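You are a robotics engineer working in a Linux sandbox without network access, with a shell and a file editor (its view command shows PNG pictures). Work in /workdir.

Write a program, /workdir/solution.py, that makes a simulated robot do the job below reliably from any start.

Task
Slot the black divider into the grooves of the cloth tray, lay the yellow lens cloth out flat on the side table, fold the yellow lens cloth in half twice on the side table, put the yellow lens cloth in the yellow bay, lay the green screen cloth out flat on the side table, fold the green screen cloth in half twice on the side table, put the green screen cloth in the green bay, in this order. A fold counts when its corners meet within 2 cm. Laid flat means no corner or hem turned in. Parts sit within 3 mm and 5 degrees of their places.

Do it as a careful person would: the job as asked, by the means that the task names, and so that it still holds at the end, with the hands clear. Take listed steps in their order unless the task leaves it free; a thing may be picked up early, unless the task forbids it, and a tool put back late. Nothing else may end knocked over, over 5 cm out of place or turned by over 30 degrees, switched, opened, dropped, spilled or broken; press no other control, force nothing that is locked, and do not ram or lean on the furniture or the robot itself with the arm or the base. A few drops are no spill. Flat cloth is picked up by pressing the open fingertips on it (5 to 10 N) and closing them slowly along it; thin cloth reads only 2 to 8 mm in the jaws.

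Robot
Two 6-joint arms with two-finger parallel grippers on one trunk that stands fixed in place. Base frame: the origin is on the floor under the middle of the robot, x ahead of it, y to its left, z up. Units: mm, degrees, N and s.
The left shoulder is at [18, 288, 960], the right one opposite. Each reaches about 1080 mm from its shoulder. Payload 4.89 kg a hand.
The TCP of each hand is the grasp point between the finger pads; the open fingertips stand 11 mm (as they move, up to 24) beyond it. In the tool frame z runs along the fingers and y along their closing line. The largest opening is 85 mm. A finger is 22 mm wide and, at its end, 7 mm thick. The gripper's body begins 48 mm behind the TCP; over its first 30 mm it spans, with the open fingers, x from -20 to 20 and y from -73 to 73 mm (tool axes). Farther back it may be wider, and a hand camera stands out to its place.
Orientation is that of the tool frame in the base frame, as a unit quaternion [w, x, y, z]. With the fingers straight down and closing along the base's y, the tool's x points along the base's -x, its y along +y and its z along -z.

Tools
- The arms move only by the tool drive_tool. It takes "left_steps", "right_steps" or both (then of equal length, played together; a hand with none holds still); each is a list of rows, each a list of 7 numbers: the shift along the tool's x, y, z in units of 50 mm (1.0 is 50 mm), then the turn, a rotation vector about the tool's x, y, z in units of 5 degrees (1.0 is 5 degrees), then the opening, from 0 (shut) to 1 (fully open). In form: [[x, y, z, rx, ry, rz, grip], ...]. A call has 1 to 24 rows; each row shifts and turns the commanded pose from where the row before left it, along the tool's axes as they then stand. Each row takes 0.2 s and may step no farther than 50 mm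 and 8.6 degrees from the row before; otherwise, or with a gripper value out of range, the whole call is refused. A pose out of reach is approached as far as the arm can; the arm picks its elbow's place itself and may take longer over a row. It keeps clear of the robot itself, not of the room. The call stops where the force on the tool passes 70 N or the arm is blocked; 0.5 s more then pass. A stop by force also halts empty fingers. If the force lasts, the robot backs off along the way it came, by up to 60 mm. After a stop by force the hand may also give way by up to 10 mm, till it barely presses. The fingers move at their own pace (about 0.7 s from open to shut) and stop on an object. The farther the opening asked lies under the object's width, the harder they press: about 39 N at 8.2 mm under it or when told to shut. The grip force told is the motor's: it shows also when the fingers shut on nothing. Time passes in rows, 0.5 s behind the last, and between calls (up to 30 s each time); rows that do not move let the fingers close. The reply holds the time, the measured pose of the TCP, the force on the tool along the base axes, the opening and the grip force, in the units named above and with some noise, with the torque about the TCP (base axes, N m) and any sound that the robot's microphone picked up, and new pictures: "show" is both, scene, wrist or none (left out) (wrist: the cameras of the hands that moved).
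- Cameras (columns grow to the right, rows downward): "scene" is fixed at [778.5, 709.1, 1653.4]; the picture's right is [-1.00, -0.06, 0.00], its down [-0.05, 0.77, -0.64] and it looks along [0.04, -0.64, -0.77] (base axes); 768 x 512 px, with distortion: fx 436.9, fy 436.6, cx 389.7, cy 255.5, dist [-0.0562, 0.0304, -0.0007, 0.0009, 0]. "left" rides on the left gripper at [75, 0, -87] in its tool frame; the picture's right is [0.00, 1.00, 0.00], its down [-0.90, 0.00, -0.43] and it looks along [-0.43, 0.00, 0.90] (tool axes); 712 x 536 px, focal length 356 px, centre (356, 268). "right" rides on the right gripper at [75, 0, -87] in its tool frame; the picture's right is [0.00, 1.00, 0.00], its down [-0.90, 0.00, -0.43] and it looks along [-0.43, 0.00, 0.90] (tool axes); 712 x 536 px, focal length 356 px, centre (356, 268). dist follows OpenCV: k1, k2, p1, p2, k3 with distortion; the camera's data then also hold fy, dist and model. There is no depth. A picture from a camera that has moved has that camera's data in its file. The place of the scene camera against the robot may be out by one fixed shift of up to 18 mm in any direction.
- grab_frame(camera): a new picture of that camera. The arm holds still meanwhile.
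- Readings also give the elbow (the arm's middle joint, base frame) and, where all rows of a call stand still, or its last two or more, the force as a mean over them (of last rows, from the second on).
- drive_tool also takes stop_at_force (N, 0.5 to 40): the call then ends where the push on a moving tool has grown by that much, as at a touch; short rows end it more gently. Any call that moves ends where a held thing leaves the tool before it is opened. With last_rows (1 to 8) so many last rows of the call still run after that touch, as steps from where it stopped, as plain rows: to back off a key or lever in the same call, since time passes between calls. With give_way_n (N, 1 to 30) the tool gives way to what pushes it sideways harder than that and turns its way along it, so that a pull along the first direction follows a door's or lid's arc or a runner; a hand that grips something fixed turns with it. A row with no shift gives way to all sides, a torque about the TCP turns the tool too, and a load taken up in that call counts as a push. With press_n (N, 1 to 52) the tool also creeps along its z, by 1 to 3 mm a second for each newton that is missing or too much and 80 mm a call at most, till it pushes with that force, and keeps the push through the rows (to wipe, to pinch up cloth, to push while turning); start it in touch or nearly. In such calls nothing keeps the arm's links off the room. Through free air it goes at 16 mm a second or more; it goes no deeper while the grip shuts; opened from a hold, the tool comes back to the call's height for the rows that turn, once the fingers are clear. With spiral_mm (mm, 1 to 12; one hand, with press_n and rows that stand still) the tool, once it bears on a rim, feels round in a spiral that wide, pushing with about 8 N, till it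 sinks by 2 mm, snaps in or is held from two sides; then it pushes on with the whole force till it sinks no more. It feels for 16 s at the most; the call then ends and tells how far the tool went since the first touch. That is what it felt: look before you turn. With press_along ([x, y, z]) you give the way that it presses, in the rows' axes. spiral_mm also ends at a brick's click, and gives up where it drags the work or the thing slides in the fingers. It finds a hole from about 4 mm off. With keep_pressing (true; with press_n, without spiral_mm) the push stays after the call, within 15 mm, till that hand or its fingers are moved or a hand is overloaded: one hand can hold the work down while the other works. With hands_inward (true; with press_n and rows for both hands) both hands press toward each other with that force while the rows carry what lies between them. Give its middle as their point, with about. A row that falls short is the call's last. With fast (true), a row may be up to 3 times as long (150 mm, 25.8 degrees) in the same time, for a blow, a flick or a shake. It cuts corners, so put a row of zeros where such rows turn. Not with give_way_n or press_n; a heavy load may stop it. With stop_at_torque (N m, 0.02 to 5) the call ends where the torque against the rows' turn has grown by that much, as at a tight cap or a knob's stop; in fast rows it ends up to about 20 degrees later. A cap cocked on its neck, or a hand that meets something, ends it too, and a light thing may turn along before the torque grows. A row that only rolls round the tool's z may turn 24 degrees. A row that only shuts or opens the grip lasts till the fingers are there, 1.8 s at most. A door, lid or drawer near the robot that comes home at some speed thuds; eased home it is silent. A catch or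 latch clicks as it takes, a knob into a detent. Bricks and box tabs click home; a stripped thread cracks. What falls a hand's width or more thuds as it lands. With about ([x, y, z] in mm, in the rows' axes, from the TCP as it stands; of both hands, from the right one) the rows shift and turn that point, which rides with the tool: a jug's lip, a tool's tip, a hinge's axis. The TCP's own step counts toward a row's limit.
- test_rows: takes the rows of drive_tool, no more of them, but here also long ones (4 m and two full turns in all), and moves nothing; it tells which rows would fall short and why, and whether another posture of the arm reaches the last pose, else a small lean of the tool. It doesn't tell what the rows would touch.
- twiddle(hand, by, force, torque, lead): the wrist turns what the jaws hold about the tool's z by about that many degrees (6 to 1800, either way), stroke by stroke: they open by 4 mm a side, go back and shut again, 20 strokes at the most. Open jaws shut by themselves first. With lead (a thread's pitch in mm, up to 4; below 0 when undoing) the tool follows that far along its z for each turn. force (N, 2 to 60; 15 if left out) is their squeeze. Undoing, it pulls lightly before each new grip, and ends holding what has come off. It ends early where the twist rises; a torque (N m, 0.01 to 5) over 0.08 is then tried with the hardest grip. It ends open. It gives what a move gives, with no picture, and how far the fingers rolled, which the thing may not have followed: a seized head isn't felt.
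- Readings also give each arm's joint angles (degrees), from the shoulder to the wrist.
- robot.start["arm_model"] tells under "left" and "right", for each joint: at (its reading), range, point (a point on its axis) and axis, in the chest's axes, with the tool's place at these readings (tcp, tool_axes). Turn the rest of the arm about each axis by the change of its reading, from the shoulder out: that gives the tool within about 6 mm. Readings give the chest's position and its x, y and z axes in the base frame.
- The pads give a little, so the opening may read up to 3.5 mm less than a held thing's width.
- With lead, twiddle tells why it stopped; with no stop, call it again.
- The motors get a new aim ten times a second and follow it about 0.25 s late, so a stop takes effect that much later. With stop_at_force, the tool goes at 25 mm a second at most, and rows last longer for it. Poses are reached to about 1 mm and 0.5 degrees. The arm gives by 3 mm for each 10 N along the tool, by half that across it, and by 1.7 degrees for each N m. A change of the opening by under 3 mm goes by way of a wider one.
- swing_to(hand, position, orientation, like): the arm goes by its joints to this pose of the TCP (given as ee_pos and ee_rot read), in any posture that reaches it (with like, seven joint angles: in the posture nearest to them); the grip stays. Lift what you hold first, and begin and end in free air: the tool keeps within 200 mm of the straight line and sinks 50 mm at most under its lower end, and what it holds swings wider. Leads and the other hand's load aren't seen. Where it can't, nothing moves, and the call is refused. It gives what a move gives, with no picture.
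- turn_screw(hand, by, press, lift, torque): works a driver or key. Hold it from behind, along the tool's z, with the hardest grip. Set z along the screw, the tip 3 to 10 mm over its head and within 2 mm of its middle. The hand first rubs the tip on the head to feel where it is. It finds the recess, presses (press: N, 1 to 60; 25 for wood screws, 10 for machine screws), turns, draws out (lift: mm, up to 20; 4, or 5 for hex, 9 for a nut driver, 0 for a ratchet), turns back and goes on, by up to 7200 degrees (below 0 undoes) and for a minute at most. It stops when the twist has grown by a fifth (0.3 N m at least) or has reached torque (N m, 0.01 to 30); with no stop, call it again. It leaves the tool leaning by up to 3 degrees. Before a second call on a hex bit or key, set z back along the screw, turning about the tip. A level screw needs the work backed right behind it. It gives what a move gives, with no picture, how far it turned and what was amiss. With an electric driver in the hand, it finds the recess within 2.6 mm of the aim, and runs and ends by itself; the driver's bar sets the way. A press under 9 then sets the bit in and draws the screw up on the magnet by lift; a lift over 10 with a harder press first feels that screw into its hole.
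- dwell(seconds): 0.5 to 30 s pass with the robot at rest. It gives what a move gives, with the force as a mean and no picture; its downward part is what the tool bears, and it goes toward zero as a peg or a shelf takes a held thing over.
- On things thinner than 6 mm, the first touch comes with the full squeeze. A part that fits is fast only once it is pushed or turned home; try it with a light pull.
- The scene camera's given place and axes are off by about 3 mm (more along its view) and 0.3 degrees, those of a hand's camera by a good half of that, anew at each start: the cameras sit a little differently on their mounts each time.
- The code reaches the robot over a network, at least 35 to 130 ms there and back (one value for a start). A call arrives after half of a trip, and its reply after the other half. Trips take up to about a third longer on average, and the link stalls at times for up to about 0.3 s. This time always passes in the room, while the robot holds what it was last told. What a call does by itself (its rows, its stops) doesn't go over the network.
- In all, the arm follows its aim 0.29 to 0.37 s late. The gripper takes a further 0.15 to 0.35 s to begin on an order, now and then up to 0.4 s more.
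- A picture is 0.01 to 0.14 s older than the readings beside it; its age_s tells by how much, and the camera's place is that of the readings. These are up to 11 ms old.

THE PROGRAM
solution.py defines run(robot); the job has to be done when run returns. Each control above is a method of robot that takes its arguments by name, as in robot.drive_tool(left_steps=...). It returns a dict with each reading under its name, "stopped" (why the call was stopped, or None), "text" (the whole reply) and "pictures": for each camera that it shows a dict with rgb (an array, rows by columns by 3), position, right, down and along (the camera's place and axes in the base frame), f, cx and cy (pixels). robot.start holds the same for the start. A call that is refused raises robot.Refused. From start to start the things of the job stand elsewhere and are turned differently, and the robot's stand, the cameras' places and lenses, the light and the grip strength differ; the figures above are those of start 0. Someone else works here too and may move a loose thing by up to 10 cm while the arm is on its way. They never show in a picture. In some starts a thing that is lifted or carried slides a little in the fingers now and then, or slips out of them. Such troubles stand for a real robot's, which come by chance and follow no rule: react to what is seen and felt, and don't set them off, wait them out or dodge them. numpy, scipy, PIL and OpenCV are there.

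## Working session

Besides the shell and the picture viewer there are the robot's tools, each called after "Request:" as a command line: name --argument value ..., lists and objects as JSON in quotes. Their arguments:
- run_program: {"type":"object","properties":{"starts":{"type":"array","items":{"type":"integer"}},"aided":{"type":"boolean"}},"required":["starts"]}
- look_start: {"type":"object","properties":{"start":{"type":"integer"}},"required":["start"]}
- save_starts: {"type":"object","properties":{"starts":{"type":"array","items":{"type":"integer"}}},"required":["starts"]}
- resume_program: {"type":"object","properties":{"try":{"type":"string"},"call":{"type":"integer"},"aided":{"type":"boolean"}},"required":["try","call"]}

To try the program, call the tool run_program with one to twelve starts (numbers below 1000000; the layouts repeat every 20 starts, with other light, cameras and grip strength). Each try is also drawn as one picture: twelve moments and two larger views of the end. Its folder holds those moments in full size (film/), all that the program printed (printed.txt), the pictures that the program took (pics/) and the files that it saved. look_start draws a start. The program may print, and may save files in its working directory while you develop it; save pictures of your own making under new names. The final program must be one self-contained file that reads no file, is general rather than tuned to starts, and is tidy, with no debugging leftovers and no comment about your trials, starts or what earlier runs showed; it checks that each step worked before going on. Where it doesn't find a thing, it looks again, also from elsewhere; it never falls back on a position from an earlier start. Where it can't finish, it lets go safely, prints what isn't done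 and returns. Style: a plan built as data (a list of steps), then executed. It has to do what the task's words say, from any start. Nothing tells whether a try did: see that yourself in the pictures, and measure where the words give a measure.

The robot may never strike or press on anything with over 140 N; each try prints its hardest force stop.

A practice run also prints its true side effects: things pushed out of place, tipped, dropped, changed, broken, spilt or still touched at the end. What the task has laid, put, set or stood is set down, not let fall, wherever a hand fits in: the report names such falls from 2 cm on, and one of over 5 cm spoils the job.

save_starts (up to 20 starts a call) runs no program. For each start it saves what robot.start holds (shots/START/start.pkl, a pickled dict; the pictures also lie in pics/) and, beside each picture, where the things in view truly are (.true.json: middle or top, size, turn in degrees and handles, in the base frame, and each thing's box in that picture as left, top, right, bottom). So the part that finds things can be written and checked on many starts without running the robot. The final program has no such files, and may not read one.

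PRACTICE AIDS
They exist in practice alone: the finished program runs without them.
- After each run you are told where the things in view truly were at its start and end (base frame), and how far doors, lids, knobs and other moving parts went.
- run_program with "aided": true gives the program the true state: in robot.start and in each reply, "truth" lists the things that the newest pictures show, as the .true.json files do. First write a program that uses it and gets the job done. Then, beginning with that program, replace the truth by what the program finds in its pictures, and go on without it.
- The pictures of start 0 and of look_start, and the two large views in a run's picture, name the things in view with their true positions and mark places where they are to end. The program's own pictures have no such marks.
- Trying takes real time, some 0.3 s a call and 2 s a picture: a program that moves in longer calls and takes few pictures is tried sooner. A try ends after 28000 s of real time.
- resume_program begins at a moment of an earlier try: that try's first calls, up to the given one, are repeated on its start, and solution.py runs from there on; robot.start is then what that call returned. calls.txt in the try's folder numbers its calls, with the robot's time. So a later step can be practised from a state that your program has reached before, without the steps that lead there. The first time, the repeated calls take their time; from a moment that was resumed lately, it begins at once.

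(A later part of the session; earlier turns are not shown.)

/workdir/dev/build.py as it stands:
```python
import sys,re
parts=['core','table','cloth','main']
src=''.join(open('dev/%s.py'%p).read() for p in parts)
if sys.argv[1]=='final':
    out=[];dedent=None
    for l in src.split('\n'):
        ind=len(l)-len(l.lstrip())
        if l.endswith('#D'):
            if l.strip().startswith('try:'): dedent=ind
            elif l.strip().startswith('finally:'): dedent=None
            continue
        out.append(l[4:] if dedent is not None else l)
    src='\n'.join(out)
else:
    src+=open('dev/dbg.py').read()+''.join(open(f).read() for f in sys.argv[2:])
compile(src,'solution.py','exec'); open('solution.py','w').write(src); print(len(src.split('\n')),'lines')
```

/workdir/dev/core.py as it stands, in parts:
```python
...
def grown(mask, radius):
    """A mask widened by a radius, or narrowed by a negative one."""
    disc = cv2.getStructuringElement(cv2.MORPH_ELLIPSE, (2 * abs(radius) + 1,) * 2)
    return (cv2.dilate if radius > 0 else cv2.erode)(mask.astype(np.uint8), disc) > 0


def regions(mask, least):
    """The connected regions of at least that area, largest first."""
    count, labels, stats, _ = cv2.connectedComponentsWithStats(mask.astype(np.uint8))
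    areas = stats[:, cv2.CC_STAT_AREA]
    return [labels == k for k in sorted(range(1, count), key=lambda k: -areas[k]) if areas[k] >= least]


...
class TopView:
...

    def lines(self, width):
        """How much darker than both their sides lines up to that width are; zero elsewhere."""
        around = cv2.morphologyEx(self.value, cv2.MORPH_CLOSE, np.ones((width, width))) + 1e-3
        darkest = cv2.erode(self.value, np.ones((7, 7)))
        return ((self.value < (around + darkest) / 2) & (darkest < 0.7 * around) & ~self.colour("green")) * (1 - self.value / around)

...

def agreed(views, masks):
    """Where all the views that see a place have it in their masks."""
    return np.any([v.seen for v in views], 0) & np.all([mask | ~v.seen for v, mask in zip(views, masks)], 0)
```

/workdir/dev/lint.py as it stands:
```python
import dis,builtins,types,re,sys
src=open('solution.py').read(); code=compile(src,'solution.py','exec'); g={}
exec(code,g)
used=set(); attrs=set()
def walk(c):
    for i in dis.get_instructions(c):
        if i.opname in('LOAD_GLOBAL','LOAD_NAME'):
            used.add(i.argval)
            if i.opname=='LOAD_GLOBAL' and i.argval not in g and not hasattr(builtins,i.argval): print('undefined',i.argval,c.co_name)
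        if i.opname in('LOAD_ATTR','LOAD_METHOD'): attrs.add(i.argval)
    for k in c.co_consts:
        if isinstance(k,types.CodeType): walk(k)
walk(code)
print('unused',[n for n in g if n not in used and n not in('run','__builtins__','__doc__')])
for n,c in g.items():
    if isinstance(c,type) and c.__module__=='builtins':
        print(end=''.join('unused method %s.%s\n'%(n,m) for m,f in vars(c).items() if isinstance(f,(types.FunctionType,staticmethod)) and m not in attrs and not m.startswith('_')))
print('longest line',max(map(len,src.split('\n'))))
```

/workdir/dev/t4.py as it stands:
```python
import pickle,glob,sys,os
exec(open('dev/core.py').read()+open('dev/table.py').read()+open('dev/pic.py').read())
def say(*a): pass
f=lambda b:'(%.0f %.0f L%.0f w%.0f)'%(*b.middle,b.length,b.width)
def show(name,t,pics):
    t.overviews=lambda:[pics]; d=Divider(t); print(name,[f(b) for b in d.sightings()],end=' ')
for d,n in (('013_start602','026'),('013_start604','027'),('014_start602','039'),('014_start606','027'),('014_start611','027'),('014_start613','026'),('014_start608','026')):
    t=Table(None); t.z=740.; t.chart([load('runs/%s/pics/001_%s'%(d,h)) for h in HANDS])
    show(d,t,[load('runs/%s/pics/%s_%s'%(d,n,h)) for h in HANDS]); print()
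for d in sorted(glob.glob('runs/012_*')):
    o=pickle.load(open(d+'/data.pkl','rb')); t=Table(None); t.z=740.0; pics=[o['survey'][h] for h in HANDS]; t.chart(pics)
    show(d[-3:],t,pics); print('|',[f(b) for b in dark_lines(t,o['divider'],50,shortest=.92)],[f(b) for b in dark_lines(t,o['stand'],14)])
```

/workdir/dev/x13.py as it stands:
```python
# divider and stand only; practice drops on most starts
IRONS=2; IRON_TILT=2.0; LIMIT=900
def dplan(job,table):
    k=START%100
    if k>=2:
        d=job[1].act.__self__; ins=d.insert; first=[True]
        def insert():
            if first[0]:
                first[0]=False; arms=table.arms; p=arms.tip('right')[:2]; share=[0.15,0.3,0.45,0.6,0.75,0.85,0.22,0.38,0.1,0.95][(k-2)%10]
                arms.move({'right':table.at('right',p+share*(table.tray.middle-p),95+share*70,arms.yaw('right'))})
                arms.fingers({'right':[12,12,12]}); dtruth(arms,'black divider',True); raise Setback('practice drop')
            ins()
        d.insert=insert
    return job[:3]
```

```bash
cd /workdir; python - <<'EOF'
s=open('dev/core.py').read()
old=s[s.index("    disc = cv2.getStructuringElement"):s.index("def regions(")]
s=s.replace(old,'''    if radius < 0:
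        return ~grown(~mask, -radius)
    return cv2.distanceTransform((~mask).astype(np.uint8), cv2.DIST_L2, 5) <= radius + 0.01


''')
old=s[s.index("    def lines(self, width):"):s.index("def agreed(")]
new='''    def cool(self):
        """Green or blue."""
        return (self.hue > 80) & (self.hue < 270) & (self.saturation > 0.25) & (self.value > 0.1 * self.light)

    def lines(self, width):
        """How much darker than both their sides lines up to that width are; zero elsewhere."""
        around = cv2.morphologyEx(self.value, cv2.MORPH_CLOSE, np.ones((width, width))) + 1e-3
        darkest = cv2.erode(self.value, np.ones((7, 7)))
        return ((self.value < (around + darkest) / 2) & (darkest < 0.7 * around) & ~grown(self.cool(), 2)) * (1 - self.value / around)

    def black(self):
        """Narrow faces that are very dark, or dark and, unlike shadows on the wood, grey."""
        red, _, blue = cv2.split(cv2.GaussianBlur(self.rgb.astype(np.float32), (0, 0), 1.0) + 4)
        grey = blue / red > 1.08 * np.median((blue / red)[self.wood] if self.wood.any() else 0.7)
        dark = (self.value < np.where(grey, 0.5, 0.33) * self.light) & ~self.cool()
        wide = grown(grown(dark | ~self.seen, -38), 50)
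        return grown(grown(dark & self.seen & ~wide, -1), 1)


'''
s=s.replace(old,new)
open('dev/core.py','w').write(s)
s=open('dev/x13.py').read()
s=s.replace("LIMIT=900","LIMIT=450")
open('dev/x13.py','w').write(s)
EOF
python dev/t4.py; python dev/build.py dev dev/x13.py; python dev/lint.py
```

```text
013_start602 ['(705 -281 L156 w50)', '(1100 -326 L118 w6)', '(661 -265 L159 w6)'] 
013_start604 ['(750 -282 L154 w50)', '(767 -241 L91 w52)', '(692 -159 L160 w6)'] 
014_start602 ['(690 -299 L181 w14)', '(664 -265 L159 w6)', '(663 -445 L132 w13)'] 
014_start606 ['(791 -399 L126 w28)', '(1094 -321 L115 w8)', '(675 -192 L143 w6)'] 
014_start611 ['(819 -420 L158 w31)', '(872 -528 L161 w22)', '(666 -168 L158 w6)'] 
014_start613 ['(672 -198 L149 w6)', '(712 -268 L144 w17)'] 
014_start608 ['(753 -221 L109 w35)', '(737 -255 L164 w16)', '(707 -188 L159 w6)'] 
512 ['(708 -196 L133 w21)'] | ['(699 -212 L161 w8)'] ['(698 -210 L162 w6)', '(721 -215 L161 w7)']
513 ['(673 -212 L164 w10)'] | ['(674 -212 L160 w6)'] ['(674 -210 L162 w6)', '(815 -467 L134 w9)']
514 ['(728 -198 L152 w19)'] | ['(722 -206 L158 w7)'] ['(722 -205 L161 w6)']
515 ['(736 -167 L167 w14)', '(878 -525 L138 w13)'] | ['(736 -170 L157 w5)'] ['(738 -168 L161 w6)']
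516 ['(736 -213 L165 w20)'] | ['(734 -213 L157 w6)'] ['(734 -209 L163 w6)']
517 ['(646 -208 L165 w8)', '(1100 94 L135 w9)'] | ['(648 -210 L162 w6)'] ['(649 -208 L163 w5)']
518 ['(697 -186 L167 w12)', '(1096 -320 L154 w14)'] | ['(697 -187 L159 w6)'] ['(697 -188 L160 w6)']
519 ['(668 -185 L128 w14)'] | ['(661 -204 L159 w7)'] ['(662 -204 L161 w6)']
524 ['(688 -167 L177 w20)'] | ['(689 -163 L159 w6)'] ['(688 -162 L161 w6)', '(710 -166 L161 w7)', '(913 -158 L140 w11)']
525 ['(733 -183 L174 w27)', '(1098 -313 L131 w6)'] | ['(732 -181 L161 w8)'] ['(735 -180 L163 w6)', '(758 -188 L160 w7)']
528 ['(712 -185 L153 w22)'] | ['(710 -199 L161 w9)'] ['(711 -194 L159 w6)', '(733 -199 L158 w7)']
531 ['(670 -174 L164 w10)'] | ['(664 -174 L159 w6)'] ['(665 -175 L161 w6)']
1464 lines
unused ['traceback']
longest line 258
```

```bash
cd /workdir; sed -i 's/return job\[:3\]/return job[:2]/' dev/x13.py; python dev/build.py dev dev/x13.py
```

```text
1464 lines
```

Request:
run_program --starts '[602,606,611,613,609,614,615,616,617,618]' --aided true

```text
start 602: the program ran to its end; ended at 123 s after 56 calls; force stops 0; side effects: none; picture: runs/015_start602/film.png
truly, at the start (base frame, mm): black divider middle [659.0, -268.0, 767.0], turned -87.0 degrees; yellow lens cloth middle [875.0, 17.0, 759.0]; side table top [860.0, -35.0, 740.0], turned 0.0 degrees; yellow bay top [734.0, -455.0, 744.0], turned -90.0 degrees; green screen cloth middle [827.0, -300.0, 757.0]; green bay top [905.0, -455.0, 744.0], turned -90.0 degrees; divider stand middle [659.0, -267.0, 747.0], turned -87.0 degrees; microfibre cloth middle [861.0, 271.0, 743.0]; cloth tray middle [820.0, -455.0, 760.0], turned -90.0 degrees
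truly, at the end (base frame, mm): black divider middle [820.0, -455.0, 767.0], turned -90.0 degrees; yellow lens cloth middle [875.0, 17.0, 759.0]; side table top [860.0, -35.0, 740.0], turned 0.0 degrees; yellow bay top [735.0, -455.0, 744.0], turned -90.0 degrees; green screen cloth middle [827.0, -300.0, 757.0]; green bay top [906.0, -455.0, 744.0], turned -90.0 degrees; divider stand middle [659.0, -267.0, 747.0], turned -87.0 degrees; cloth tray middle [820.0, -455.0, 760.0], turned -90.0 degrees; microfibre cloth middle [861.0, 271.0, 743.0]
All steps are done and checked.

start 606: the program ran to its end; ended at 368 s after 135 calls; force stops 0; side effects: none; picture: runs/015_start606/film.png
truly, at the start (base frame, mm): black divider middle [679.0, -207.0, 767.0], turned -89.0 degrees; yellow lens cloth middle [875.0, 17.0, 759.0]; side table top [860.0, -35.0, 740.0], turned 0.0 degrees; yellow bay top [734.0, -455.0, 744.0], turned -90.0 degrees; green screen cloth middle [827.0, -300.0, 757.0]; green bay top [905.0, -455.0, 744.0], turned -90.0 degrees; microfibre cloth middle [861.0, 271.0, 743.0]; cloth tray middle [820.0, -455.0, 760.0], turned -90.0 degrees; divider stand middle [679.0, -205.0, 747.0], turned -89.0 degrees
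truly, at the end (base frame, mm): black divider middle [785.0, -462.0, 764.0], turned -87.0 degrees; yellow lens cloth middle [875.0, 17.0, 759.0]; side table top [860.0, -35.0, 740.0], turned 0.0 degrees; yellow bay top [734.0, -455.0, 744.0], turned -90.0 degrees; green screen cloth middle [827.0, -299.0, 756.0]; green bay top [905.0, -455.0, 744.0], turned -90.0 degrees; divider stand middle [679.0, -205.0, 747.0], turned -89.0 degrees; cloth tray middle [820.0, -455.0, 760.0], turned -90.0 degrees; microfibre cloth middle [861.0, 271.0, 743.0]
Not done: slot the divider into the tray

start 611: the program ran to its end; ended at 123 s after 56 calls; force stops 0; side effects: none; picture: runs/015_start611/film.png
truly, at the start (base frame, mm): black divider middle [666.0, -176.0, 767.0], turned -88.0 degrees; yellow lens cloth middle [875.0, 17.0, 759.0]; side table top [860.0, -35.0, 740.0], turned 0.0 degrees; yellow bay top [734.0, -455.0, 744.0], turned -90.0 degrees; green screen cloth middle [827.0, -300.0, 757.0]; green bay top [905.0, -455.0, 744.0], turned -90.0 degrees; divider stand middle [666.0, -174.0, 747.0], turned -88.0 degrees; cloth tray middle [820.0, -455.0, 760.0], turned -90.0 degrees; microfibre cloth middle [861.0, 271.0, 743.0]
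truly, at the end (base frame, mm): black divider middle [820.0, -455.0, 767.0], turned -90.0 degrees; yellow lens cloth middle [875.0, 17.0, 759.0]; side table top [860.0, -35.0, 740.0], turned 0.0 degrees; yellow bay top [735.0, -455.0, 744.0], turned -90.0 degrees; green screen cloth middle [827.0, -300.0, 757.0]; green bay top [906.0, -455.0, 744.0], turned -90.0 degrees; cloth tray middle [820.0, -455.0, 760.0], turned -90.0 degrees; divider stand middle [666.0, -174.0, 747.0], turned -88.0 degrees; microfibre cloth middle [861.0, 271.0, 743.0]
All steps are done and checked.

start 613: the program ran to its end; ended at 122 s after 54 calls; force stops 0; side effects: none; picture: runs/015_start613/film.png
truly, at the start (base frame, mm): black divider middle [673.0, -210.0, 767.0], turned -77.0 degrees; yellow lens cloth middle [875.0, 17.0, 759.0]; side table top [860.0, -35.0, 740.0], turned 0.0 degrees; yellow bay top [734.0, -455.0, 744.0], turned -90.0 degrees; green screen cloth middle [827.0, -300.0, 757.0]; green bay top [905.0, -455.0, 744.0], turned -90.0 degrees; microfibre cloth middle [861.0, 271.0, 743.0]; cloth tray middle [820.0, -455.0, 760.0], turned -90.0 degrees; divider stand middle [672.0, -209.0, 747.0], turned -77.0 degrees
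truly, at the end (base frame, mm): black divider middle [820.0, -455.0, 767.0], turned -90.0 degrees; yellow lens cloth middle [875.0, 17.0, 759.0]; side table top [860.0, -35.0, 740.0], turned 0.0 degrees; yellow bay top [735.0, -455.0, 744.0], turned -90.0 degrees; green screen cloth middle [827.0, -300.0, 757.0]; green bay top [906.0, -455.0, 744.0], turned -90.0 degrees; divider stand middle [672.0, -209.0, 747.0], turned -77.0 degrees; cloth tray middle [820.0, -455.0, 760.0], turned -90.0 degrees; microfibre cloth middle [861.0, 271.0, 743.0]
All steps are done and checked.

start 609: the program ran to its end; ended at 299 s after 136 calls; force stops 0; side effects: none; picture: runs/015_start609/film.png
truly, at the start (base frame, mm): black divider middle [724.0, -210.0, 767.0], turned -92.0 degrees; yellow lens cloth middle [875.0, 17.0, 759.0]; side table top [860.0, -35.0, 740.0], turned 0.0 degrees; yellow bay top [734.0, -455.0, 744.0], turned -90.0 degrees; green screen cloth middle [827.0, -300.0, 757.0]; green bay top [905.0, -455.0, 744.0], turned -90.0 degrees; cloth tray middle [820.0, -455.0, 760.0], turned -90.0 degrees; divider stand middle [724.0, -209.0, 747.0], turned -92.0 degrees; microfibre cloth middle [861.0, 271.0, 743.0]
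truly, at the end (base frame, mm): black divider middle [820.0, -456.0, 767.0], turned -90.0 degrees; yellow lens cloth middle [875.0, 17.0, 759.0]; side table top [860.0, -35.0, 740.0], turned 0.0 degrees; yellow bay top [735.0, -455.0, 744.0], turned -90.0 degrees; green screen cloth middle [829.0, -300.0, 752.0]; green bay top [906.0, -455.0, 744.0], turned -90.0 degrees; divider stand middle [689.0, -203.0, 747.0], turned -82.0 degrees; cloth tray middle [820.0, -455.0, 760.0], turned -90.0 degrees; microfibre cloth middle [861.0, 271.0, 743.0]
All steps are done and checked.

start 614: the program ran to its end; ended at 173 s after 81 calls; force stops 0; side effects: none; picture: runs/015_start614/film.png
truly, at the start (base frame, mm): black divider middle [721.0, -204.0, 767.0], turned -102.0 degrees; yellow lens cloth middle [875.0, 17.0, 759.0]; side table top [860.0, -35.0, 740.0], turned 0.0 degrees; yellow bay top [734.0, -455.0, 744.0], turned -90.0 degrees; green screen cloth middle [827.0, -300.0, 757.0]; green bay top [905.0, -455.0, 744.0], turned -90.0 degrees; microfibre cloth middle [861.0, 271.0, 743.0]; divider stand middle [722.0, -203.0, 747.0], turned -102.0 degrees; cloth tray middle [820.0, -455.0, 760.0], turned -90.0 degrees
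truly, at the end (base frame, mm): black divider middle [820.0, -455.0, 767.0], turned -90.0 degrees; yellow lens cloth middle [875.0, 17.0, 759.0]; side table top [860.0, -35.0, 740.0], turned 0.0 degrees; yellow bay top [735.0, -455.0, 744.0], turned -90.0 degrees; green screen cloth middle [816.0, -283.0, 753.0]; green bay top [906.0, -455.0, 744.0], turned -90.0 degrees; cloth tray middle [820.0, -455.0, 760.0], turned -90.0 degrees; divider stand middle [728.0, -204.0, 747.0], turned -102.0 degrees; microfibre cloth middle [861.0, 271.0, 743.0]
All steps are done and checked.

start 615: the program ran to its end; ended at 148 s after 63 calls; force stops 0; side effects: none; picture: runs/015_start615/film.png
truly, at the start (base frame, mm): black divider middle [736.0, -168.0, 767.0], turned -88.0 degrees; yellow lens cloth middle [875.0, 17.0, 759.0]; side table top [860.0, -35.0, 740.0], turned 0.0 degrees; yellow bay top [734.0, -455.0, 744.0], turned -90.0 degrees; green screen cloth middle [827.0, -300.0, 757.0]; green bay top [905.0, -455.0, 744.0], turned -90.0 degrees; divider stand middle [736.0, -167.0, 747.0], turned -88.0 degrees; microfibre cloth middle [861.0, 271.0, 743.0]; cloth tray middle [820.0, -455.0, 760.0], turned -90.0 degrees; new carbon filter middle [981.0, -136.0, 745.0], turned 20.0 degrees
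truly, at the end (base frame, mm): black divider middle [820.0, -454.0, 767.0], turned -90.0 degrees; yellow lens cloth middle [875.0, 17.0, 759.0]; side table top [860.0, -35.0, 740.0], turned 0.0 degrees; yellow bay top [734.0, -455.0, 744.0], turned -90.0 degrees; green screen cloth middle [826.0, -300.0, 755.0]; green bay top [905.0, -455.0, 744.0], turned -90.0 degrees; cloth tray middle [820.0, -455.0, 760.0], turned -90.0 degrees; microfibre cloth middle [861.0, 271.0, 743.0]; divider stand middle [738.0, -167.0, 747.0], turned -87.0 degrees
All steps are done and checked.

start 616: the program ran to its end; ended at 112 s after 50 calls; force stops 0; side effects: none; picture: runs/015_start616/film.png
truly, at the start (base frame, mm): black divider middle [733.0, -211.0, 767.0], turned -91.0 degrees; yellow lens cloth middle [875.0, 17.0, 759.0]; side table top [860.0, -35.0, 740.0], turned 0.0 degrees; yellow bay top [734.0, -455.0, 744.0], turned -90.0 degrees; green screen cloth middle [828.0, -299.0, 757.0]; green bay top [905.0, -455.0, 744.0], turned -90.0 degrees; cloth tray middle [820.0, -455.0, 760.0], turned -90.0 degrees; divider stand middle [733.0, -210.0, 747.0], turned -91.0 degrees
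truly, at the end (base frame, mm): black divider middle [819.0, -455.0, 767.0], turned -90.0 degrees; yellow lens cloth middle [875.0, 17.0, 759.0]; side table top [860.0, -35.0, 740.0], turned 0.0 degrees; yellow bay top [734.0, -455.0, 744.0], turned -90.0 degrees; green screen cloth middle [828.0, -298.0, 756.0]; green bay top [905.0, -455.0, 744.0], turned -90.0 degrees; cloth tray middle [820.0, -455.0, 760.0], turned -90.0 degrees; divider stand middle [736.0, -210.0, 747.0], turned -91.0 degrees; microfibre cloth middle [861.0, 271.0, 743.0]
All steps are done and checked.

start 617: the program ran to its end; ended at 117 s after 50 calls; force stops 0; side effects: none; picture: runs/015_start617/film.png
truly, at the start (base frame, mm): black divider middle [648.0, -209.0, 767.0], turned -90.0 degrees; yellow lens cloth middle [875.0, 17.0, 759.0]; side table top [860.0, -35.0, 740.0], turned 0.0 degrees; yellow bay top [734.0, -455.0, 744.0], turned -90.0 degrees; green screen cloth middle [827.0, -300.0, 757.0]; green bay top [905.0, -455.0, 744.0], turned -90.0 degrees; divider stand middle [647.0, -208.0, 747.0], turned -90.0 degrees; cloth tray middle [820.0, -455.0, 760.0], turned -90.0 degrees
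truly, at the end (base frame, mm): black divider middle [820.0, -456.0, 767.0], turned -90.0 degrees; yellow lens cloth middle [875.0, 17.0, 759.0]; side table top [860.0, -35.0, 740.0], turned 0.0 degrees; yellow bay top [735.0, -455.0, 744.0], turned -90.0 degrees; green screen cloth middle [827.0, -300.0, 757.0]; green bay top [906.0, -455.0, 744.0], turned -90.0 degrees; divider stand middle [649.0, -208.0, 747.0], turned -90.0 degrees; cloth tray middle [820.0, -455.0, 760.0], turned -90.0 degrees; microfibre cloth middle [861.0, 271.0, 743.0]
All steps are done and checked.

start 618: the program ran to its end; ended at 192 s after 102 calls; force stops 0; side effects: none; picture: runs/015_start618/film.png
truly, at the start (base frame, mm): black divider middle [698.0, -186.0, 767.0], turned -77.0 degrees; yellow lens cloth middle [875.0, 17.0, 759.0]; side table top [860.0, -35.0, 740.0], turned 0.0 degrees; yellow bay top [734.0, -455.0, 744.0], turned -90.0 degrees; green screen cloth middle [827.0, -300.0, 757.0]; green bay top [905.0, -455.0, 744.0], turned -90.0 degrees; microfibre cloth middle [861.0, 271.0, 743.0]; divider stand middle [698.0, -184.0, 747.0], turned -77.0 degrees; cloth tray middle [820.0, -455.0, 760.0], turned -90.0 degrees
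truly, at the end (base frame, mm): black divider middle [820.0, -454.0, 767.0], turned -90.0 degrees; yellow lens cloth middle [875.0, 17.0, 759.0]; side table top [860.0, -35.0, 740.0], turned 0.0 degrees; yellow bay top [735.0, -455.0, 744.0], turned -90.0 degrees; green screen cloth middle [827.0, -300.0, 757.0]; green bay top [906.0, -455.0, 744.0], turned -90.0 degrees; cloth tray middle [820.0, -455.0, 760.0], turned -90.0 degrees; divider stand middle [698.0, -185.0, 747.0], turned -77.0 degrees; microfibre cloth middle [861.0, 271.0, 743.0]
All steps are done and checked.
```

```bash
cd /workdir && ls dev runs | head -150 && wc -l dev/core.py dev/table.py dev/cloth.py dev/main.py dev/dbg.py && cat dev/core.py
```

```text
dev:
build.py
cloth.py
cloth_010.py
core.py
corners.py
dbg.py
exp1.py
exp2.py
exp3.py
exp4.py
exp5.py
exp6.py
g.png
g2.png
grid.py
lib0.py
lint.py
m0.png
m12.png
m18.png
m6.png
main.py
mont.py
old
pic.py
slide.py
stats.py
sum.py
t1.py
t2.py
t3.py
t4.py
table.py
vis.py
x13.py

runs:
002_start0
003_start0
004_start0
005_start0
005_start1
006_start1
006_start21
006_start42
006_start62
007_start100
007_start101
007_start102
007_start103
007_start104
007_start105
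007_start106
007_start107
008_start101
009_start200
009_start201
009_start202
009_start203
009_start204
009_start205
009_start206
009_start207
009_start208
009_start209
009_start210
009_start211
010_start300
010_start301
010_start302
010_start303
010_start304
010_start305
010_start306
010_start307
010_start308
010_start309
010_start310
010_start311
011_start400
011_start401
011_start402
011_start403
011_start404
011_start405
011_start406
011_start407
011_start408
011_start409
011_start410
011_start411
012_start512
012_start513
012_start514
012_start515
012_start516
012_start517
012_start518
012_start519
012_start524
012_start525
012_start528
012_start531
013_start600
013_start601
013_start602
013_start604
014_start602
014_start603
014_start605
014_start606
014_start607
014_start608
014_start609
014_start610
014_start611
014_start613
015_start602
015_start606
015_start609
015_start611
015_start613
015_start614
015_start615
015_start616
015_start617
015_start618
  335 dev/core.py
  515 dev/table.py
  476 dev/cloth.py
   60 dev/main.py
   63 dev/dbg.py
 1449 total
"""Slot the divider into the cloth tray, then lay out, fold and stow the yellow and the green cloth.

Lengths are in mm and angles in degrees, in the robot's base frame; heights are above the side table.
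"""
import itertools
import re
from collections import Counter, namedtuple
from functools import partial

import cv2
import numpy as np
from scipy.optimize import differential_evolution
from scipy.spatial.transform import Rotation

HANDS = ("left", "right")
SIDE = {"left": 1.0, "right": -1.0}
OTHER = {"left": "right", "right": "left"}
UP = np.array([0.0, 0.0, 1.0])
FULL_GAP = 85.0
TIP = 24.0  # closed fingertips beyond the TCP
HELD = 0.7  # the jaws hold something when they stay this much wider than asked


class Setback(Exception):
    """A step did not work out; it can be tried again."""


# ---------------------------------------------------------------- geometry

def norm(v):
    return np.linalg.norm(v, axis=-1)


def unit(v):
    v = np.asarray(v, float)
    return v / max(norm(v), 1e-9)


def heading(v):
    return float(np.degrees(np.arctan2(v[1], v[0])))


def toward(angle):
    return np.array([np.cos(np.radians(angle)), np.sin(np.radians(angle))])


def wrap(angle, period=360.0):
    return (angle + period / 2) % period - period / 2


def across(v):
    return np.array([-v[1], v[0]])


def jaw_yaw(line, near):
    """The yaw nearest to near at which the jaws close along the line."""
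    return near + wrap(heading(line) - 90 - near, 180)


def tool_axes(yaw, lean=(0.0, 0.0)):
    """Fingers down, turned by yaw; lean is the way the fingertips slant, a level vector in degrees."""
    slant = Rotation.from_rotvec([lean[1], -lean[0], 0.0], degrees=True)
    return (slant * Rotation.from_euler("z", yaw, degrees=True)).as_matrix() @ np.diag([-1.0, 1.0, -1.0])


def fit_line(points):
    middle = points.mean(0)
    way = np.linalg.svd(points - middle, full_matrices=False)[2][0]
    return middle, way * np.sign(way @ (points[-1] - points[0]))


def crossing(first, second):
    (p, u), (q, v) = first, second
    return p + u * np.linalg.lstsq(np.stack([u, -v], 1), q - p, rcond=None)[0][0]


def patch(middle, way, length, width):
    """Points that cover a rectangle."""
    a, b = np.meshgrid(np.arange(-length / 2, length / 2 + 1, 2), np.arange(-width / 2, width / 2 + 1, 2))
    return middle + a.reshape(-1, 1) * way + b.reshape(-1, 1) * across(way)


def fit_quad(border):
    """Where the four sides of an outline cross: near right, far right, far left, near left."""
    box = cv2.boxPoints(cv2.minAreaRect(border.astype(np.float32))).astype(float)
    if cv2.contourArea(box.astype(np.float32), True) < 0:
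        box = box[::-1]
    for reach in (25, 8):
        lines = []
        for a, b in zip(box, np.roll(box, -1, 0)):
            way = unit(b - a)
            share = (border - a) @ way / max(norm(b - a), 1.0)
            near = border[(abs(share - 0.5) < 0.4) & (abs((border - a) @ across(way)) < reach)]
            if len(near) > 20:
                line = cv2.fitLine(near.astype(np.float32), cv2.DIST_HUBER, 0, 0.01, 0.01).ravel()
                a, way = line[2:], line[:2]
            lines.append((a, way))
        box = np.array([crossing(lines[k - 1], lines[k]) for k in range(4)], float)
    return np.roll(box, -np.argmin(box.sum(1)), 0)


class Box(namedtuple("Box", "middle way length width")):
    """A level rectangle; way runs along its length."""

    @classmethod
    def around(cls, points):
        middle, (a, b), angle = cv2.minAreaRect(np.asarray(points, np.float32))
        return cls(np.array(middle), toward(angle + 90 * (b > a)), max(a, b) + 1, min(a, b) + 1)

    def holds(self, points, margin=0.0):
        offset = points - self.middle
        return (abs(offset @ self.way) < self.length / 2 + margin) & (abs(offset @ across(self.way)) < self.width / 2 + margin)


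# ---------------------------------------------------------------- arms

class Arms:
    """Both arms, moved by poses in the base frame. A pose is a TCP position and the tool's axes."""

    def __init__(self, robot):
        self.robot = robot
        self.now = dict(robot.start)
        self.grip = {h: min(self.gap(h), FULL_GAP) for h in HANDS}
        self.grip = {h: (0.0 if self.now[h + "_gripper_force"] > 5 else self.grip[h]) for h in HANDS}  #D
        self.aim = {h: self.measured(h) for h in HANDS}  #D
        chest, axes = np.array(self.now["chest position"]), np.array(self.now["chest axes"])
        self.base = {h: chest + np.array(self.now["arm_model"][h]["point"][0]) @ axes for h in HANDS}

    def measured(self, hand):
        w, x, y, z = self.now[hand + "_ee_rot"]
        return np.array(self.now[hand + "_ee_pos"], float), Rotation.from_quat([x, y, z, w]).as_matrix()

    def gap(self, hand):
        return self.now[hand + "_finger_gap"]

    def holds(self, hand):
        return self.gap(hand) > self.grip[hand] + HELD

    def tip(self, hand):
        p, axes = self.measured(hand)
        return p + TIP * axes[:, 2]

    def shifted(self, hand, shift):
        p, axes = self.measured(hand)
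        return p + shift, axes

    def yaw(self, hand):
        axes = self.measured(hand)[1]
        slant = Rotation.align_vectors([-UP], [axes[:, 2]])[0].as_matrix()
        return heading(-(slant @ axes)[:, 0])

    def span(self, hand, p, axes):
        """How far upper arm and forearm have to stretch for this pose."""
        wrist = p - 242.0 * axes[:, 2] - self.base[hand]
        bearing = heading(wrist) + SIDE[hand] * np.degrees(np.arcsin(min(134.0 / norm(wrist[:2]), 1.0)))
        out = np.append(toward(bearing), 0.0)
        link = unit(np.cross(axes[:, 2], np.cross(UP, out)))
        wrist = wrist - 100.0 * link * np.sign(link @ out)
        return float(np.hypot(wrist @ out, wrist[2]))

    def pose(self, hand, tip, yaw, level_jaws=False, lean=(0.0, 0.0)):
        """The most upright pose with the closed fingertips at tip, or None if that is out of reach."""
        tip = np.asarray(tip, float)
        way = unit((tip - self.base[hand])[:2])
        if level_jaws:
            way = toward(yaw) * np.sign(toward(yaw) @ way)
        for slant in range(46):
            axes = tool_axes(yaw, way * slant + lean)
            p = tip - TIP * axes[:, 2]
            if self.span(hand, p, axes) < 800.0:
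                return p, axes
        return None

    def drive(self, rows, show="none", **options):
        """Play rows for one or both hands; gives the reply and the number of rows that were played."""
        count = max(len(steps) for steps in rows.values())
        for first in range(0, count, 24):
            reply = self.robot.drive_tool(show=show if first + 24 >= count else "none", **options,
                                          **{h + "_steps": steps[first:first + 24] for h, steps in rows.items()})
            dcall(self, reply, rows)  #D
            self.now.update(reply)
            if reply["stopped"]:
                row = re.search(r"row (\d+)", reply["stopped"])
                count = min(count, first + (int(row.group(1)) if row else 1))
                break
        self.grip.update({h: steps[-1][6] * FULL_GAP for h, steps in rows.items()})
        return reply, count

    def rows(self, stages, step, turn, gaps):
        """Rows through the stages, easing into the last, and the stage that each row belongs to."""
        hands = [h for h in HANDS if any(h in stage for stage in stages)]
        at = {h: self.measured(h) for h in hands}
        rows, owner = {h: [] for h in hands}, []
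        for index, stage in enumerate(stages):
            goal = {h: stage.get(h, at[h]) for h in hands}
            turns = {h: Rotation.from_matrix(at[h][1].T @ goal[h][1]).as_rotvec(degrees=True) for h in hands}
            length = max(norm(goal[h][0] - at[h][0]) for h in hands)
            count = int(np.ceil(max(length / step, max(map(norm, turns.values())) / turn, 0.01)))
            shares = [1.0] * count + [0.3] * int(index == len(stages) - 1 and length / count > 12)
            owner += [index] * len(shares)
            for h in hands:
                axes, grip = at[h][1], gaps.get(h, self.grip[h]) / FULL_GAP
                for share in np.array(shares) / sum(shares):
                    shift = axes.T @ (goal[h][0] - at[h][0]) * share
                    rows[h].append([float(v) for v in (*shift / 50, *turns[h] * share / 5, grip)])
                    axes = axes @ Rotation.from_rotvec(turns[h] * share, degrees=True).as_matrix()
            at = goal
        self.aim.update(at)  #D
        return rows, owner

    def move(self, *stages, step=45.0, turn=8.4, rest=0, gaps=None, holding=(), **options):
        """Each stage maps hands to poses; the hands pass through the stages together."""
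        if any(pose is None for stage in stages for pose in stage.values()):
            raise Setback("a place is out of reach")
        for _ in range(4):
            rows, owner = self.rows(stages, step, turn, gaps or {})
            reply, played = self.drive({h: r + [[0.0] * 6 + r[-1][6:]] * rest for h, r in rows.items()}, **options)
            if not all(map(self.holds, holding)):
                raise Setback("the grip was lost")
            if "left the tool" not in (reply["stopped"] or ""):
                break
            stages = stages[owner[min(played, len(owner)) - 1]:]
        if reply["stopped"] and "stop_at_force" not in options and "left the tool" not in reply["stopped"]:
            raise Setback("an arm was stopped: " + reply["stopped"])
        return reply

    def touch(self, hand, pose, force=4.0, press=None):
        """Go slowly toward a pose; tells whether something was met, and then leans on it with press."""
        met = bool(self.move({hand: pose}, step=4, stop_at_force=force)["stopped"])
        if met and press:
            self.fingers({hand: [self.grip[hand]] * 4}, press_n=press)
        return met

    def fingers(self, gaps, **options):
        """One still row for each opening."""
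        return self.drive({h: [[0.0] * 6 + [float(g) / FULL_GAP] for g in np.atleast_1d(gap)] for h, gap in gaps.items()}, **options)[0]

    def pictures(self, poses, *by_way_of, **options):
        """Go to the poses and take a picture with each of those hands."""
        shots = self.move(*by_way_of, poses, rest=1, show="wrist", **options)["pictures"]
        return [shots[h] if h in shots else self.robot.grab_frame(camera=h)["pictures"][h] for h in poses]


# ---------------------------------------------------------------- pictures

ORIGIN = np.array([480.0, -660.0])
SHAPE = (680, 1320)
GRID = np.stack(np.meshgrid(np.arange(SHAPE[0]), np.arange(SHAPE[1]), indexing="ij"), -1) + ORIGIN
LINE = 12  # a dark bar up to this wide is a line
COLOURS = {"yellow": (36, 64, 0.54, 0.15), "green": (95, 170, 0.25, 0.08)}  # hue range, least saturation and value


def cell(points):
    index = np.round(np.asarray(points) - ORIGIN).astype(int)
    return np.clip(index[..., 0], 0, SHAPE[0] - 1), np.clip(index[..., 1], 0, SHAPE[1] - 1)


def sample(picture, points):
    """The colours that a hand camera sees at a 2-d array of points, and where the open fingers leave them in view."""
    offset = points - np.asarray(picture["position"])
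    depth = np.maximum(offset @ picture["along"], 1.0)
    x, y = offset @ picture["right"] / depth, offset @ picture["down"] / depth
    column, row = (picture["f"] * x + picture["cx"]).astype(np.float32), (picture["f"] * y + picture["cy"]).astype(np.float32)
    rows, columns = picture["rgb"].shape[:2]
    fingers = (y > 0.66) | (y > 0.11 + 0.7 * np.maximum(abs(x) - 0.47, 0)) & (abs(x) > 0.3 + 0.6 * np.maximum(y - 0.33, 0))
    seen = (column > 2) & (column < columns - 3) & (row > 2) & (row < rows - 3) & ~fingers
    return cv2.remap(picture["rgb"], column, row, cv2.INTER_LINEAR), seen


def grown(mask, radius):
    """A mask widened by a radius, or narrowed by a negative one."""
    if radius < 0:
        return ~grown(~mask, -radius)
    return cv2.distanceTransform((~mask).astype(np.uint8), cv2.DIST_L2, 5) <= radius + 0.01


def regions(mask, least):
    """The connected regions of at least that area, largest first."""
    count, labels, stats, _ = cv2.connectedComponentsWithStats(mask.astype(np.uint8))
    areas = stats[:, cv2.CC_STAT_AREA]
    return [labels == k for k in sorted(range(1, count), key=lambda k: -areas[k]) if areas[k] >= least]


def outline(region):
    """A region's border, counter-clockwise, a point every millimetre."""
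    contours = cv2.findContours(region.astype(np.uint8), cv2.RETR_EXTERNAL, cv2.CHAIN_APPROX_NONE)[0]
    points = max(contours, key=cv2.contourArea)[:, 0, ::-1] + ORIGIN
    if cv2.contourArea(points.astype(np.float32), True) < 0:
        points = points[::-1]
    points = (np.roll(points, 1, 0) + 2 * points + np.roll(points, -1, 0)) / 4
    closed = np.vstack([points, points[:1]])
    length = np.append(0, np.cumsum(norm(np.diff(closed, axis=0))))
    return np.stack([np.interp(np.arange(0, length[-1], 1.0), length, closed[:, k]) for k in (0, 1)], 1)


class TopView:
    """A picture redrawn on the level plane at z, a pixel to the millimetre."""

    def __init__(self, picture, z):
        self.rgb, self.seen = sample(picture, np.dstack([GRID, np.full(SHAPE, z)]))
        smooth = cv2.GaussianBlur(self.rgb, (0, 0), 0.8).astype(np.float32) / 255
        self.hue, self.saturation, self.value = cv2.split(cv2.cvtColor(smooth, cv2.COLOR_RGB2HSV))
        warm = (self.hue > 12) & (self.hue < 42) & (self.saturation > 0.16) & (self.saturation < 0.54)
        self.light = np.percentile(self.value[warm], 80) if warm.any() else 1.0
        lit = warm & (self.value > 0.9 * self.light)
        tint = np.median(self.saturation[lit]) if lit.any() else 0.3
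        glare = (self.value > 0.97) & (self.saturation < 0.5)
        self.wood = self.seen & (glare | warm & (self.saturation > 0.7 * tint) & (self.value > 0.45 * self.light))

    def colour(self, name):
        low, high, saturation, value = COLOURS[name]
        return (self.hue > low) & (self.hue < high) & (self.saturation > saturation) & (self.value > value)

    def cool(self):
        """Green or blue."""
        return (self.hue > 80) & (self.hue < 270) & (self.saturation > 0.25) & (self.value > 0.1 * self.light)

    def lines(self, width):
        """How much darker than both their sides lines up to that width are; zero elsewhere."""
        around = cv2.morphologyEx(self.value, cv2.MORPH_CLOSE, np.ones((width, width))) + 1e-3
        darkest = cv2.erode(self.value, np.ones((7, 7)))
        return ((self.value < (around + darkest) / 2) & (darkest < 0.7 * around) & ~grown(self.cool(), 2)) * (1 - self.value / around)

    def black(self):
        """Narrow faces that are very dark, or dark and, unlike shadows on the wood, grey."""
        red, _, blue = cv2.split(cv2.GaussianBlur(self.rgb.astype(np.float32), (0, 0), 1.0) + 4)
        grey = blue / red > 1.08 * np.median((blue / red)[self.wood] if self.wood.any() else 0.7)
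        dark = (self.value < np.where(grey, 0.5, 0.33) * self.light) & ~self.cool()
        wide = grown(grown(dark | ~self.seen, -38), 50)
        return grown(grown(dark & self.seen & ~wide, -1), 1)


def agreed(views, masks):
    """Where all the views that see a place have it in their masks."""
    return np.any([v.seen for v in views], 0) & np.all([mask | ~v.seen for v, mask in zip(views, masks)], 0)
```

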